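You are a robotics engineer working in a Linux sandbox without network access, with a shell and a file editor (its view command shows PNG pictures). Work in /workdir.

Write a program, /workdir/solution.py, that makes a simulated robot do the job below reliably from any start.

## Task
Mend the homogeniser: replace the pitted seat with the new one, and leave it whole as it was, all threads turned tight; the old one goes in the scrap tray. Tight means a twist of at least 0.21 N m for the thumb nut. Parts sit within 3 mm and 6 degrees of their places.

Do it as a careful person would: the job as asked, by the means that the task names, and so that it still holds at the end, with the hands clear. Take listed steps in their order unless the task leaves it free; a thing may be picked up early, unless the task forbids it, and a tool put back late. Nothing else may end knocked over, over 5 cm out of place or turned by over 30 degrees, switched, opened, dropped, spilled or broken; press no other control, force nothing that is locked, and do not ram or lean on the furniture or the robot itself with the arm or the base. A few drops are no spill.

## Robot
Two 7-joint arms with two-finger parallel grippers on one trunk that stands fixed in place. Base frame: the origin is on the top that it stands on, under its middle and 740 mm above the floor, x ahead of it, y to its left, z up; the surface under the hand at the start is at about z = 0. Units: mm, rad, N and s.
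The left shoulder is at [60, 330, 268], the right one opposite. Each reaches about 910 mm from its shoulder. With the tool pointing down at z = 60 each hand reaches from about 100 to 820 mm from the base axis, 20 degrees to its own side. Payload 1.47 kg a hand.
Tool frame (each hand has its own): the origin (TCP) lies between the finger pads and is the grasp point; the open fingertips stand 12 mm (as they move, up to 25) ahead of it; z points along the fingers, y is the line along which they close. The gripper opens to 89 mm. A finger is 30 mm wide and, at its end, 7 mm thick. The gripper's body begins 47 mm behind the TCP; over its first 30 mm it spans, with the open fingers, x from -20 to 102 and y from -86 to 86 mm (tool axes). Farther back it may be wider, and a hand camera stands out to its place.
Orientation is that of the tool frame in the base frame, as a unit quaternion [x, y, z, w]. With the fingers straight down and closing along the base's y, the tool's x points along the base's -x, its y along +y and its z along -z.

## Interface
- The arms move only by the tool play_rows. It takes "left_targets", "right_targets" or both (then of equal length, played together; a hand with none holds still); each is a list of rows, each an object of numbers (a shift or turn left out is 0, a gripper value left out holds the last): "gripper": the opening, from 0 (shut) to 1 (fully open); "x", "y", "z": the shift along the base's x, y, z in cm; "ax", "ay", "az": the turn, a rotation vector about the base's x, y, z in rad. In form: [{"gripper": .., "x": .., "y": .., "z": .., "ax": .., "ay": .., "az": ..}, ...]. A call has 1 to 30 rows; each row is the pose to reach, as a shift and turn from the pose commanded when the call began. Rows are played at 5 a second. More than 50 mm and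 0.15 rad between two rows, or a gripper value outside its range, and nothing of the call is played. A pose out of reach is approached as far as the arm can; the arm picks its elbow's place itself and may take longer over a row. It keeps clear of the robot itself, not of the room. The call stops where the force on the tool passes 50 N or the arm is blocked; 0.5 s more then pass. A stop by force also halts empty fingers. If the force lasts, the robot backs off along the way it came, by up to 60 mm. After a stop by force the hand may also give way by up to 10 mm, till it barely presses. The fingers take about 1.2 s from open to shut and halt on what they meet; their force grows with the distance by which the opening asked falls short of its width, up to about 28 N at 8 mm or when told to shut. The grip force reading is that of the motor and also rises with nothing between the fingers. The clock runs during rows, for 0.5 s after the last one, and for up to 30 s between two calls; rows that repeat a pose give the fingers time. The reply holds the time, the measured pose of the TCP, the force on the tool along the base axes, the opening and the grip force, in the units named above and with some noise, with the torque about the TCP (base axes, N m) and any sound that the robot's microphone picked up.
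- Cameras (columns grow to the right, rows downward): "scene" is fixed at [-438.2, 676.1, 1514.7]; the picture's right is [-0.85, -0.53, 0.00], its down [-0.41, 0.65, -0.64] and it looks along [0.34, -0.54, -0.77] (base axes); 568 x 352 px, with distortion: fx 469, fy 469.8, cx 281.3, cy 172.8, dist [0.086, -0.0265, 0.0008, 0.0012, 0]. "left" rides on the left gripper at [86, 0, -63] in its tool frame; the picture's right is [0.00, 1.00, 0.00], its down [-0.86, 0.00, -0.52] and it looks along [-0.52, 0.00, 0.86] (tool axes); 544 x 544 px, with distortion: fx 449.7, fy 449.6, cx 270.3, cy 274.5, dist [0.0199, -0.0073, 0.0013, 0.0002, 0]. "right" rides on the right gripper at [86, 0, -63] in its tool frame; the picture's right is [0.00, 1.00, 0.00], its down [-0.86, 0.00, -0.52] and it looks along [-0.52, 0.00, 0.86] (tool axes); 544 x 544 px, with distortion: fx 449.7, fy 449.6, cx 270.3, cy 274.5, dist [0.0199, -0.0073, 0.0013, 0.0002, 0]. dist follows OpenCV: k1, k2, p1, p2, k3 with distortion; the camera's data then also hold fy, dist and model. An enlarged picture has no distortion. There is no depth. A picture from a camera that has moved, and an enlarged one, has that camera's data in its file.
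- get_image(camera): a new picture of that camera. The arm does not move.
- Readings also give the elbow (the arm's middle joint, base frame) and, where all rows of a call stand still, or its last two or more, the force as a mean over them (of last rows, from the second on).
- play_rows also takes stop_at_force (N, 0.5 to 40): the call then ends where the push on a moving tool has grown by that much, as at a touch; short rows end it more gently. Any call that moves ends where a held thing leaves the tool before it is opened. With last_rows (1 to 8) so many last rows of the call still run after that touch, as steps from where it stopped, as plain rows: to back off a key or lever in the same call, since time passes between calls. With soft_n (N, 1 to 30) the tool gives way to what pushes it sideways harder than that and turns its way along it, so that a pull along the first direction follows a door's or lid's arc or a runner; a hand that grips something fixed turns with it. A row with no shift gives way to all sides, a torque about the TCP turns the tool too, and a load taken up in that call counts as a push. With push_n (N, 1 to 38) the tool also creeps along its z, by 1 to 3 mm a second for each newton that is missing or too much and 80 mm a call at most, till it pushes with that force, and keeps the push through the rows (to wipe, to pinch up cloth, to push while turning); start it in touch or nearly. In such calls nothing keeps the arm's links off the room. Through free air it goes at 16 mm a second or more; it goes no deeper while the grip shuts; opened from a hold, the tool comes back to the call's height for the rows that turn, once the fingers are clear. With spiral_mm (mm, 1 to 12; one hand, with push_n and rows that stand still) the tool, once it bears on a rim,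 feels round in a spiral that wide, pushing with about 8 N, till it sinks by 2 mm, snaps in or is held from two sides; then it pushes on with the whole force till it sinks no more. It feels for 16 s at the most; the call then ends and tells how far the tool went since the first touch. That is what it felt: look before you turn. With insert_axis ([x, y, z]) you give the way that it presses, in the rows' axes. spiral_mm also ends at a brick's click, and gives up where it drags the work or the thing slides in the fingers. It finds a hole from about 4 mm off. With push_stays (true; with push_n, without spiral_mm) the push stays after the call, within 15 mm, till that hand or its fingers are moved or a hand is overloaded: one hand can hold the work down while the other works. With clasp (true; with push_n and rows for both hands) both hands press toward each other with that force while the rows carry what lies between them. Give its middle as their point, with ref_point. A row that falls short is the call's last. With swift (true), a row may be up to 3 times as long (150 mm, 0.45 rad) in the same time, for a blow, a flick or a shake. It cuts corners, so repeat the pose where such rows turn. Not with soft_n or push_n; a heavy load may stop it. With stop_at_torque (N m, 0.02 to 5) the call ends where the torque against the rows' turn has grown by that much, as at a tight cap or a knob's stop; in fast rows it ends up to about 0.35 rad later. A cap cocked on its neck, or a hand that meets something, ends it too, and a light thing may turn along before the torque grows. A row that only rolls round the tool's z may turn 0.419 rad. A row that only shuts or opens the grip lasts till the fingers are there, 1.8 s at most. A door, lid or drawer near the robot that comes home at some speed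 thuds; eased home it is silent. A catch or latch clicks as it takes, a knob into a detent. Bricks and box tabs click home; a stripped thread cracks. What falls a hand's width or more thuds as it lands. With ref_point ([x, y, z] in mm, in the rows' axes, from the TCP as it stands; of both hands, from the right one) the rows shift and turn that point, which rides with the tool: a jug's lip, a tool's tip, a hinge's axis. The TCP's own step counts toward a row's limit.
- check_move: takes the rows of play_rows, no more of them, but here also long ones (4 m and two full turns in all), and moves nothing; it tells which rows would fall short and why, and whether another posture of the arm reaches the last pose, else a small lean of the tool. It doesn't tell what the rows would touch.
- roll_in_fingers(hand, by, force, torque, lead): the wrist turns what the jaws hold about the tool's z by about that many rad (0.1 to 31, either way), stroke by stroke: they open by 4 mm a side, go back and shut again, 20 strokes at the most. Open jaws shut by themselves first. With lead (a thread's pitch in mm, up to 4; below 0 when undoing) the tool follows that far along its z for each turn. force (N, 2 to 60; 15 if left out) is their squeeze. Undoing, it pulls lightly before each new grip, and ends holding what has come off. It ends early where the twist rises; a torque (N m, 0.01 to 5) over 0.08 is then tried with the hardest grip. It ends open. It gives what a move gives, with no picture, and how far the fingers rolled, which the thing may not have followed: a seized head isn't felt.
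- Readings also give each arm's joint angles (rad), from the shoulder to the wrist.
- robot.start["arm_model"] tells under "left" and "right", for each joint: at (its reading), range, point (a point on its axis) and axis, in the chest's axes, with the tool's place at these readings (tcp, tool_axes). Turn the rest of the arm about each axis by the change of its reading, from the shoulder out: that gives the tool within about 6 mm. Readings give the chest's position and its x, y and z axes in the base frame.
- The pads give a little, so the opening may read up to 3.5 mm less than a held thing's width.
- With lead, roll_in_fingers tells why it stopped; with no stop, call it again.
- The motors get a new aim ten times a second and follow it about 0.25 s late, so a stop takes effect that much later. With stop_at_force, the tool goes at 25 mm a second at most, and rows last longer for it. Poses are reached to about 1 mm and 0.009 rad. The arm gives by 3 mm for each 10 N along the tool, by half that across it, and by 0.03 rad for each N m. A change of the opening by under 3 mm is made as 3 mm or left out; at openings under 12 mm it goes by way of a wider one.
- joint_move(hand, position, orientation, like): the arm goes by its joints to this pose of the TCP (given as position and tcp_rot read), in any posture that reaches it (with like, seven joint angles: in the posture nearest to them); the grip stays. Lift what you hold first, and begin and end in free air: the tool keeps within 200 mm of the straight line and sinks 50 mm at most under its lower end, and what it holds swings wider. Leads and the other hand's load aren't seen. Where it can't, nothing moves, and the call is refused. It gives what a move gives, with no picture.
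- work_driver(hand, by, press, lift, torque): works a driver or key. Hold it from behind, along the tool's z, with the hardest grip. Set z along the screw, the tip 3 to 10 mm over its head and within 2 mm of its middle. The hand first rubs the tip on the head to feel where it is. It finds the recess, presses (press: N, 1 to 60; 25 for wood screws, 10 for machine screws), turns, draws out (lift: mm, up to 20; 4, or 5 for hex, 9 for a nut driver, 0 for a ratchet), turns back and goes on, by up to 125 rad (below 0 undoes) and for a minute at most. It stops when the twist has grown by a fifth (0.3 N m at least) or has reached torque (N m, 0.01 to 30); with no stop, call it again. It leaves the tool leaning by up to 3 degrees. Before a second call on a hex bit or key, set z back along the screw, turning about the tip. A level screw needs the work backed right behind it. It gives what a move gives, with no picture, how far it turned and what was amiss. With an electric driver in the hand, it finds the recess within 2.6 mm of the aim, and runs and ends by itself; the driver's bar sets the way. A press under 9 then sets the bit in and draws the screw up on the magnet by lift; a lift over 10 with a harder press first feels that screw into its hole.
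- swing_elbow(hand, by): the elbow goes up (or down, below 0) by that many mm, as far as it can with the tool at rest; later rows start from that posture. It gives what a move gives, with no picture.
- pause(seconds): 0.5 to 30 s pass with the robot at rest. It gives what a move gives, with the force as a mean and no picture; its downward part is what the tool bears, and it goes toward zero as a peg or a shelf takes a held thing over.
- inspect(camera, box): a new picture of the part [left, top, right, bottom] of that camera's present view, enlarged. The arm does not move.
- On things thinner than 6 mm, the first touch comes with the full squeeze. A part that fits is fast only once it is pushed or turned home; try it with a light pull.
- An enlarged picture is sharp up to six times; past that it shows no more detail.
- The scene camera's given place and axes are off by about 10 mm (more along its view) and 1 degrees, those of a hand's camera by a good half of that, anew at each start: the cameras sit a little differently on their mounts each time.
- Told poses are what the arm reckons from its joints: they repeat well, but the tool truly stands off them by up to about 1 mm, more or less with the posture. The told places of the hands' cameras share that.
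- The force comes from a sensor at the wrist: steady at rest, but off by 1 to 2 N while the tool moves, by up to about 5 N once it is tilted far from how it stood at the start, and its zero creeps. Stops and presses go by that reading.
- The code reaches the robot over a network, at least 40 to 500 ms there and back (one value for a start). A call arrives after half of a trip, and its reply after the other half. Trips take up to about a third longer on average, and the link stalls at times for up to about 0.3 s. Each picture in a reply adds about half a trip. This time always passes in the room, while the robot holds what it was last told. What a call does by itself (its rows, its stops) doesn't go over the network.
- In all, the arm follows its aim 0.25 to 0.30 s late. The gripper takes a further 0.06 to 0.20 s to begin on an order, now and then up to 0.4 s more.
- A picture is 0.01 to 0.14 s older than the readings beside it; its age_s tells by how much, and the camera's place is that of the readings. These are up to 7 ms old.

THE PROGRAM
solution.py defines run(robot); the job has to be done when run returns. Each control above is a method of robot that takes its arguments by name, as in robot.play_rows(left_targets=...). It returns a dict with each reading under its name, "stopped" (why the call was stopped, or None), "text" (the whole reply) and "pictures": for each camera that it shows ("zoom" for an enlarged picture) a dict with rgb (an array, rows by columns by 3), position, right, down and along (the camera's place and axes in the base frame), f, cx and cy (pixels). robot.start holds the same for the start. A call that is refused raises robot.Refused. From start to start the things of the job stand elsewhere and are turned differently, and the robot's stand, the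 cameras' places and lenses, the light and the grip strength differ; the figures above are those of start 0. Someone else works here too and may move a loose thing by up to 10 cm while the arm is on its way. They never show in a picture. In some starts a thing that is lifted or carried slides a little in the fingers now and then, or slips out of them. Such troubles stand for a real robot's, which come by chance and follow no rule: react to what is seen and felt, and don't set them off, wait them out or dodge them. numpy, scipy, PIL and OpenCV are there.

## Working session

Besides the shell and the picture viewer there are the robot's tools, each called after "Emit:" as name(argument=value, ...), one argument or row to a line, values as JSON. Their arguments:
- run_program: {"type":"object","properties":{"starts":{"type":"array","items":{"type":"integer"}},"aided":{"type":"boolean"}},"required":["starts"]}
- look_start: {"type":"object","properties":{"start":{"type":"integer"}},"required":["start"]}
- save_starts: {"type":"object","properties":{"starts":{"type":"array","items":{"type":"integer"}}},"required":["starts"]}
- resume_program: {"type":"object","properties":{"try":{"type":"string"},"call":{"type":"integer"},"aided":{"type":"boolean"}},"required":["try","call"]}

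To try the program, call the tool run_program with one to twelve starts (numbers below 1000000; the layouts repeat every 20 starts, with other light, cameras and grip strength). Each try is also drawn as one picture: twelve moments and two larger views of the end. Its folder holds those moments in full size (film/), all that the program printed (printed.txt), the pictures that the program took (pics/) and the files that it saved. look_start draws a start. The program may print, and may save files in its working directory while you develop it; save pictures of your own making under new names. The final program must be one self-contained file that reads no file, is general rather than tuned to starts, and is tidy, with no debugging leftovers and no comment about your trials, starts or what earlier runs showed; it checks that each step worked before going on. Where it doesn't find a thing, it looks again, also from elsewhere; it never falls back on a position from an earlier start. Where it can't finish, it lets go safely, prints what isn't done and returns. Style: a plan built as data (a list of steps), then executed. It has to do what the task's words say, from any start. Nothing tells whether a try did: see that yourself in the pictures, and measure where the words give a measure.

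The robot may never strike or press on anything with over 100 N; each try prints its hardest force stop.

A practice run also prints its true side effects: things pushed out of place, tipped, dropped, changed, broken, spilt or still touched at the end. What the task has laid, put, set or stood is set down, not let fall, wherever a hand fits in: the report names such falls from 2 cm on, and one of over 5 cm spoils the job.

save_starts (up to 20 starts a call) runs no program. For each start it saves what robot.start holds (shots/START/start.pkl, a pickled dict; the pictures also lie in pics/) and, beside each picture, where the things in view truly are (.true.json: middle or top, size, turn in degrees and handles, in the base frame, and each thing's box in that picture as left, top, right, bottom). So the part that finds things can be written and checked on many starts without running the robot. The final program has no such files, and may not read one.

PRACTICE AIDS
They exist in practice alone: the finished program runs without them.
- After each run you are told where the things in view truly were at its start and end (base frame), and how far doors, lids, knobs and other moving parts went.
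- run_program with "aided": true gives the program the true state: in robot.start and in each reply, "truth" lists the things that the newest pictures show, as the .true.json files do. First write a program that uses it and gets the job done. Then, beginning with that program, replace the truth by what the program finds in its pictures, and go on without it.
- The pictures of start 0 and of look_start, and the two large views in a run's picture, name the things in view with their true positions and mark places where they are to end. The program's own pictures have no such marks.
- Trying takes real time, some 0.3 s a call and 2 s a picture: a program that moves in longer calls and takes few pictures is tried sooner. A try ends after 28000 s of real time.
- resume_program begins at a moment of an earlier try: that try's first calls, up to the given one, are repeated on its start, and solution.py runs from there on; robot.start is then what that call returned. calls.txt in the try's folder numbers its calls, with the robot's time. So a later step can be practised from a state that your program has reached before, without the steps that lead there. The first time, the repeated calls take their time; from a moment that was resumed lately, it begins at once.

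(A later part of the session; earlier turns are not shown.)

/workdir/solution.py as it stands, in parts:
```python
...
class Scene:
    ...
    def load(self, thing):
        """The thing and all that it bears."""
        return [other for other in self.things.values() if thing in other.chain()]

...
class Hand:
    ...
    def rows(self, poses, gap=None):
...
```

```bash
cd /workdir; cat > dev/verify.py <<'E'
import sys,glob,json,cv2,numpy as np
out=sys.argv[1]; rows=[]
for run in sys.argv[2:]:
    P=[p for p in sorted(glob.glob(f'runs/{run}/pics/*.png'),key=lambda p:int(p.split('/')[-1].split('_')[0])) if 'scene' not in p][2:]
    I=[cv2.imread(p).astype(float) for p in P]; J=[json.load(open(p[:-3]+'json')) for p in P]
    red=[((i[...,2]>2*i[...,1])&(i[...,2]>60)).mean() for i in I]
    k=max(n for n,r in enumerate(red) if r>0.12)
    last=np.array(J[-1]['position'])
    tan=[((i[...,2]>1.06*i[...,1])&(i[...,0]<0.82*i[...,1])&(i[...,1]>70))[150:400,150:400].mean() for i in I]
    g=next(n for n in range(k+3,len(I)) if tan[n]>0.1)       # first look at the parked guide
    ims=[]
    for n in (k,g-1,len(I)-3):
        im=cv2.resize(I[n][60:460,72:472].astype(np.uint8),(260,260),interpolation=cv2.INTER_AREA)
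        cv2.putText(im,f"{run[9:]} #{P[n].split('/')[-1][:3]}",(4,14),0,0.5,(0,255,255),1); ims.append(im)
    rows.append(np.hstack(ims))
if len(rows)%2: rows.append(0*rows[0])
cv2.imwrite(out,np.vstack([np.hstack(rows[i:i+2]) for i in range(0,len(rows),2)]))
E
python3 dev/verify.py pics/v59.png $(cd runs; ls -d 059_*); python3 dev/verify.py pics/v58.png $(cd runs; ls -d 058_* | grep -v 125); cat runs/05[89]_*/printed.txt | sort | uniq -c; cmp solution.py runs/059_start139/solution.py && echo same
```

```text
      1 Not done: fit new seat; fit guide; fit plunger; fit spring; fit yoke; fit second nut; fit first nut; run_down first nut; run_down second nut; tighten second nut first nut; inspect yoke first nut second nut
     19 The homogeniser is mended.
      5 fit new seat: no hand gets a close look at the new seat
      4 fit new seat: the fingers missed the new seat
      1 fit new seat: the new seat slipped out of the fingers
      1 fit second nut: the fingers missed the second nut
      1 fit second nut: the second nut slipped out of the fingers
      2 fit yoke: the fingers missed the yoke
      1 take off guide: the guide slipped out of the fingers
      1 unscrew first nut: the first nut slipped out of the fingers
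same
```

View /workdir/pics/v59.png

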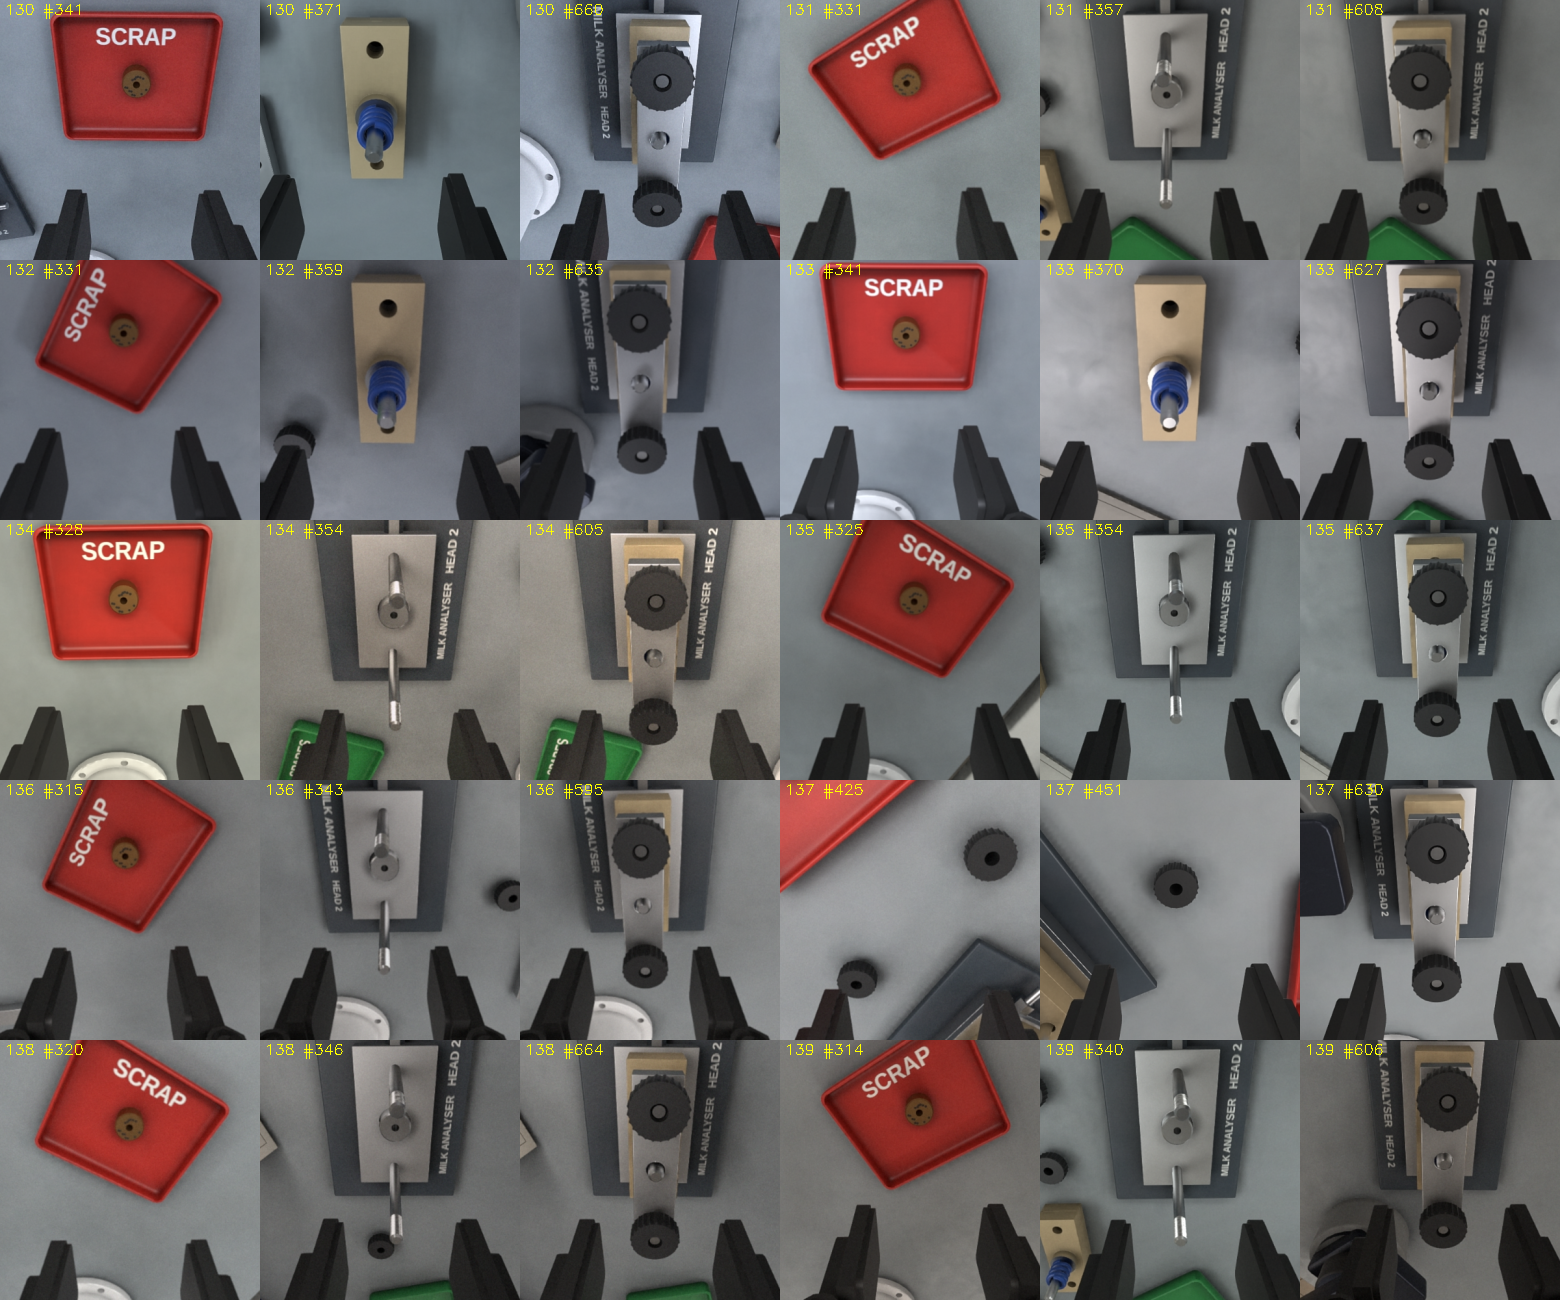

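View /workdir/pics/v58.png

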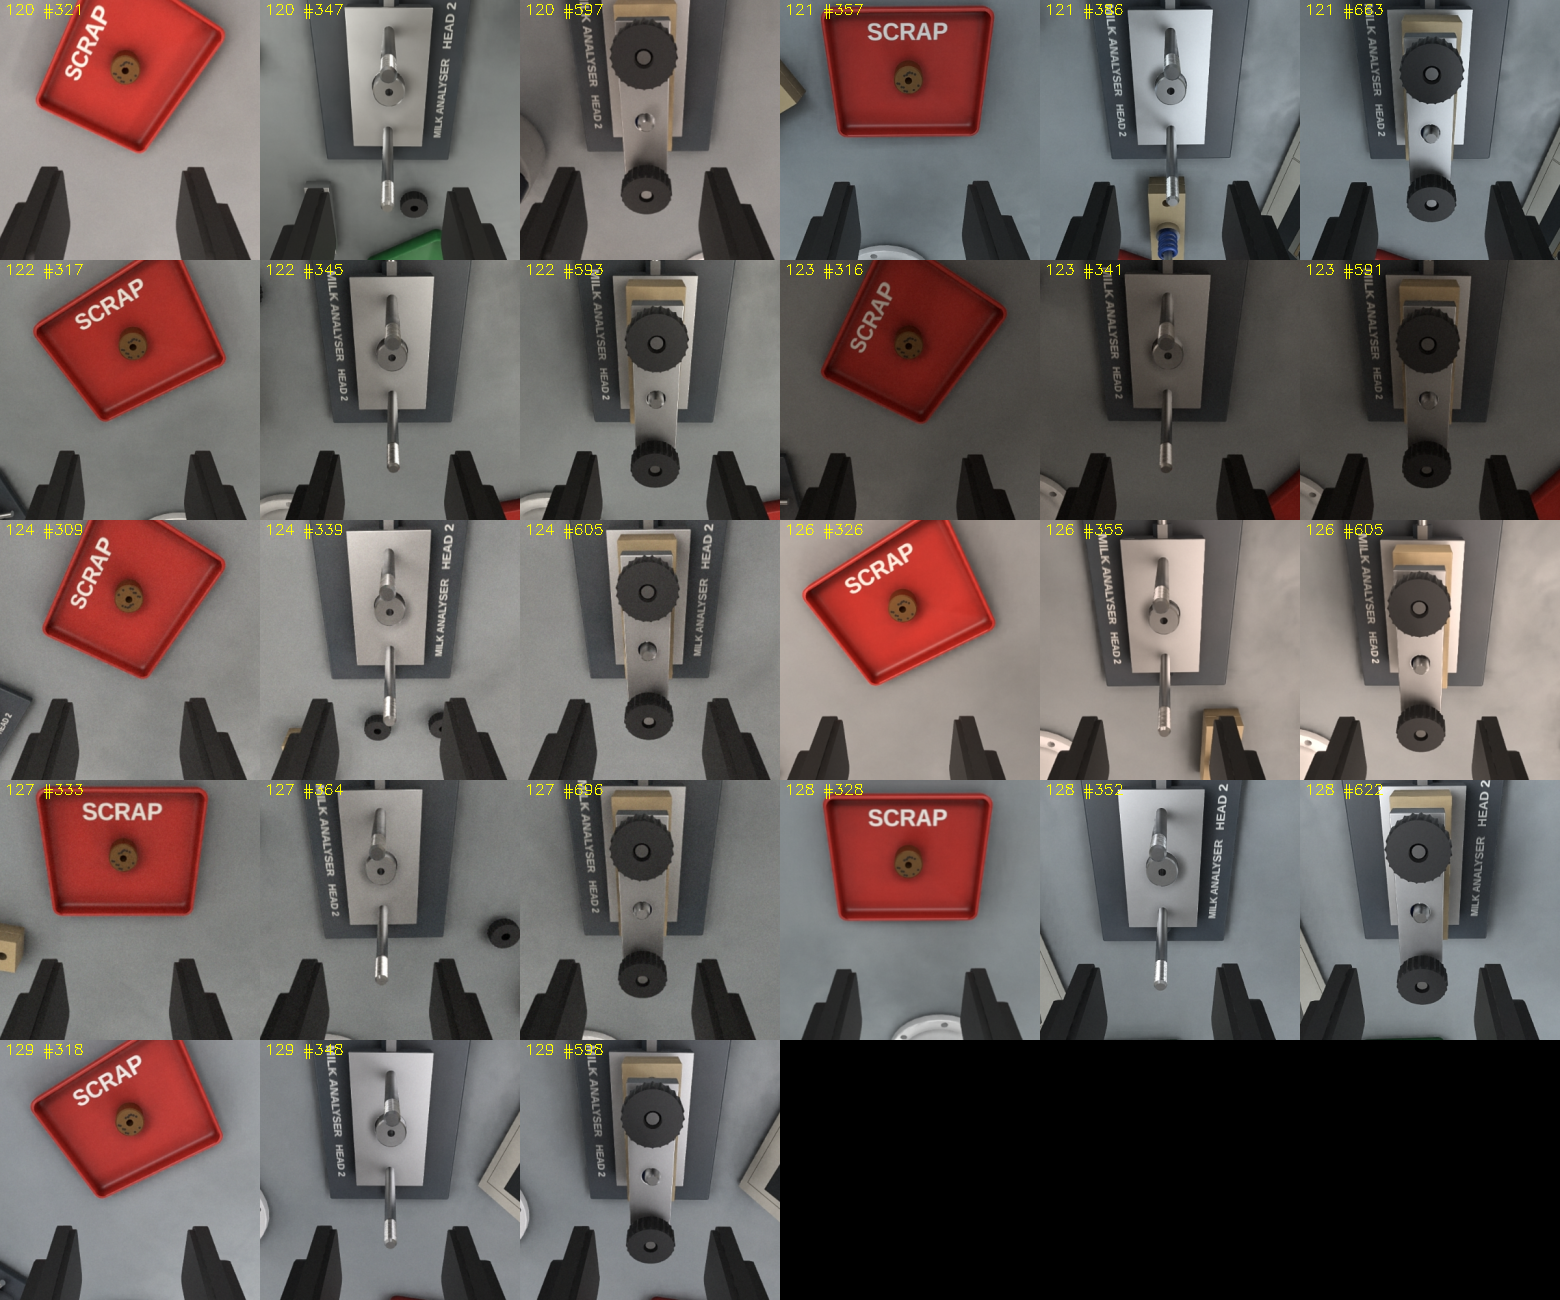

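```bash
cd /workdir; python3 - <<'E'
import glob,cv2,numpy as np,json
def pics(run): return [p for p in sorted(glob.glob(f'runs/{run}/pics/*.png'),key=lambda p:int(p.split('/')[-1].split('_')[0])) if 'scene' not in p][2:]
def num(p): return int(p.split('/')[-1].split('_')[0])
def tile(run,p):
    im=cv2.resize(cv2.imread(p)[60:460,72:472],(260,260),interpolation=cv2.INTER_AREA); cv2.putText(im,f"{run[9:]} #{num(p)}",(4,14),0,0.5,(0,255,255),1); return im
T=[]
for run,n in (('059_start130',371),('059_start132',359),('059_start133',370)):
    P=pics(run); T.append(tile(run,[p for p in P if num(p)<n][-1]))
T+=[tile('059_start137',p) for p in pics('059_start137') if 335<num(p)<385][:9]
for run in ('058_start126','058_start128','058_start129','059_start133','059_start135'):
    P=pics(run); b=[p for p in P if (lambda i:((i[...,0]>1.6*i[...,2])&(i[...,0]>1.3*i[...,1])&(i[...,0]>70))[150:400,200:340].mean())(cv2.imread(p).astype(float))>0.01]
    T.append(tile(run,b[-1]))
T+=[0*T[0]]*(-len(T)%6)
cv2.imwrite('pics/a.png',np.vstack([np.hstack(T[i:i+6]) for i in range(0,len(T),6)]))
E
grep -n -i "start [0-9]\|trial run\|debug\|TODO\|open(\|pickle" solution.py; grep -n "print(" solution.py; awk 'length>120' solution.py | wc -l; md5sum solution.py
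```

```text
1570:            print(f"{action.replace('_', ' ')} {', '.join(names)}: {trouble}")
1583:    print("Not done: " + "; ".join(" ".join(step) for step in left) if left else "The homogeniser is mended.")
0
ce6f9919241c262fc905f834a42acb56  solution.py
```

View /workdir/pics/a.png

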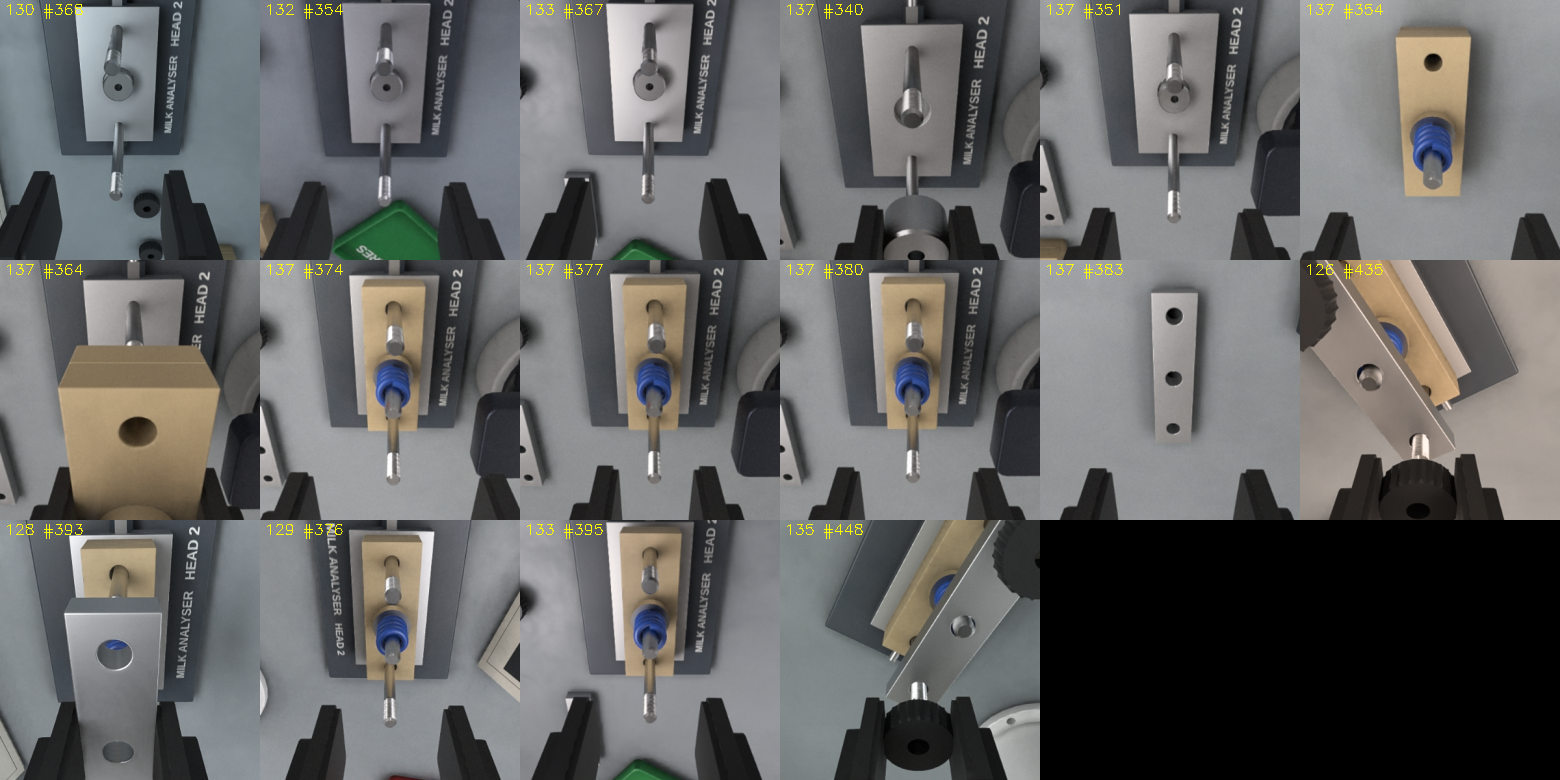

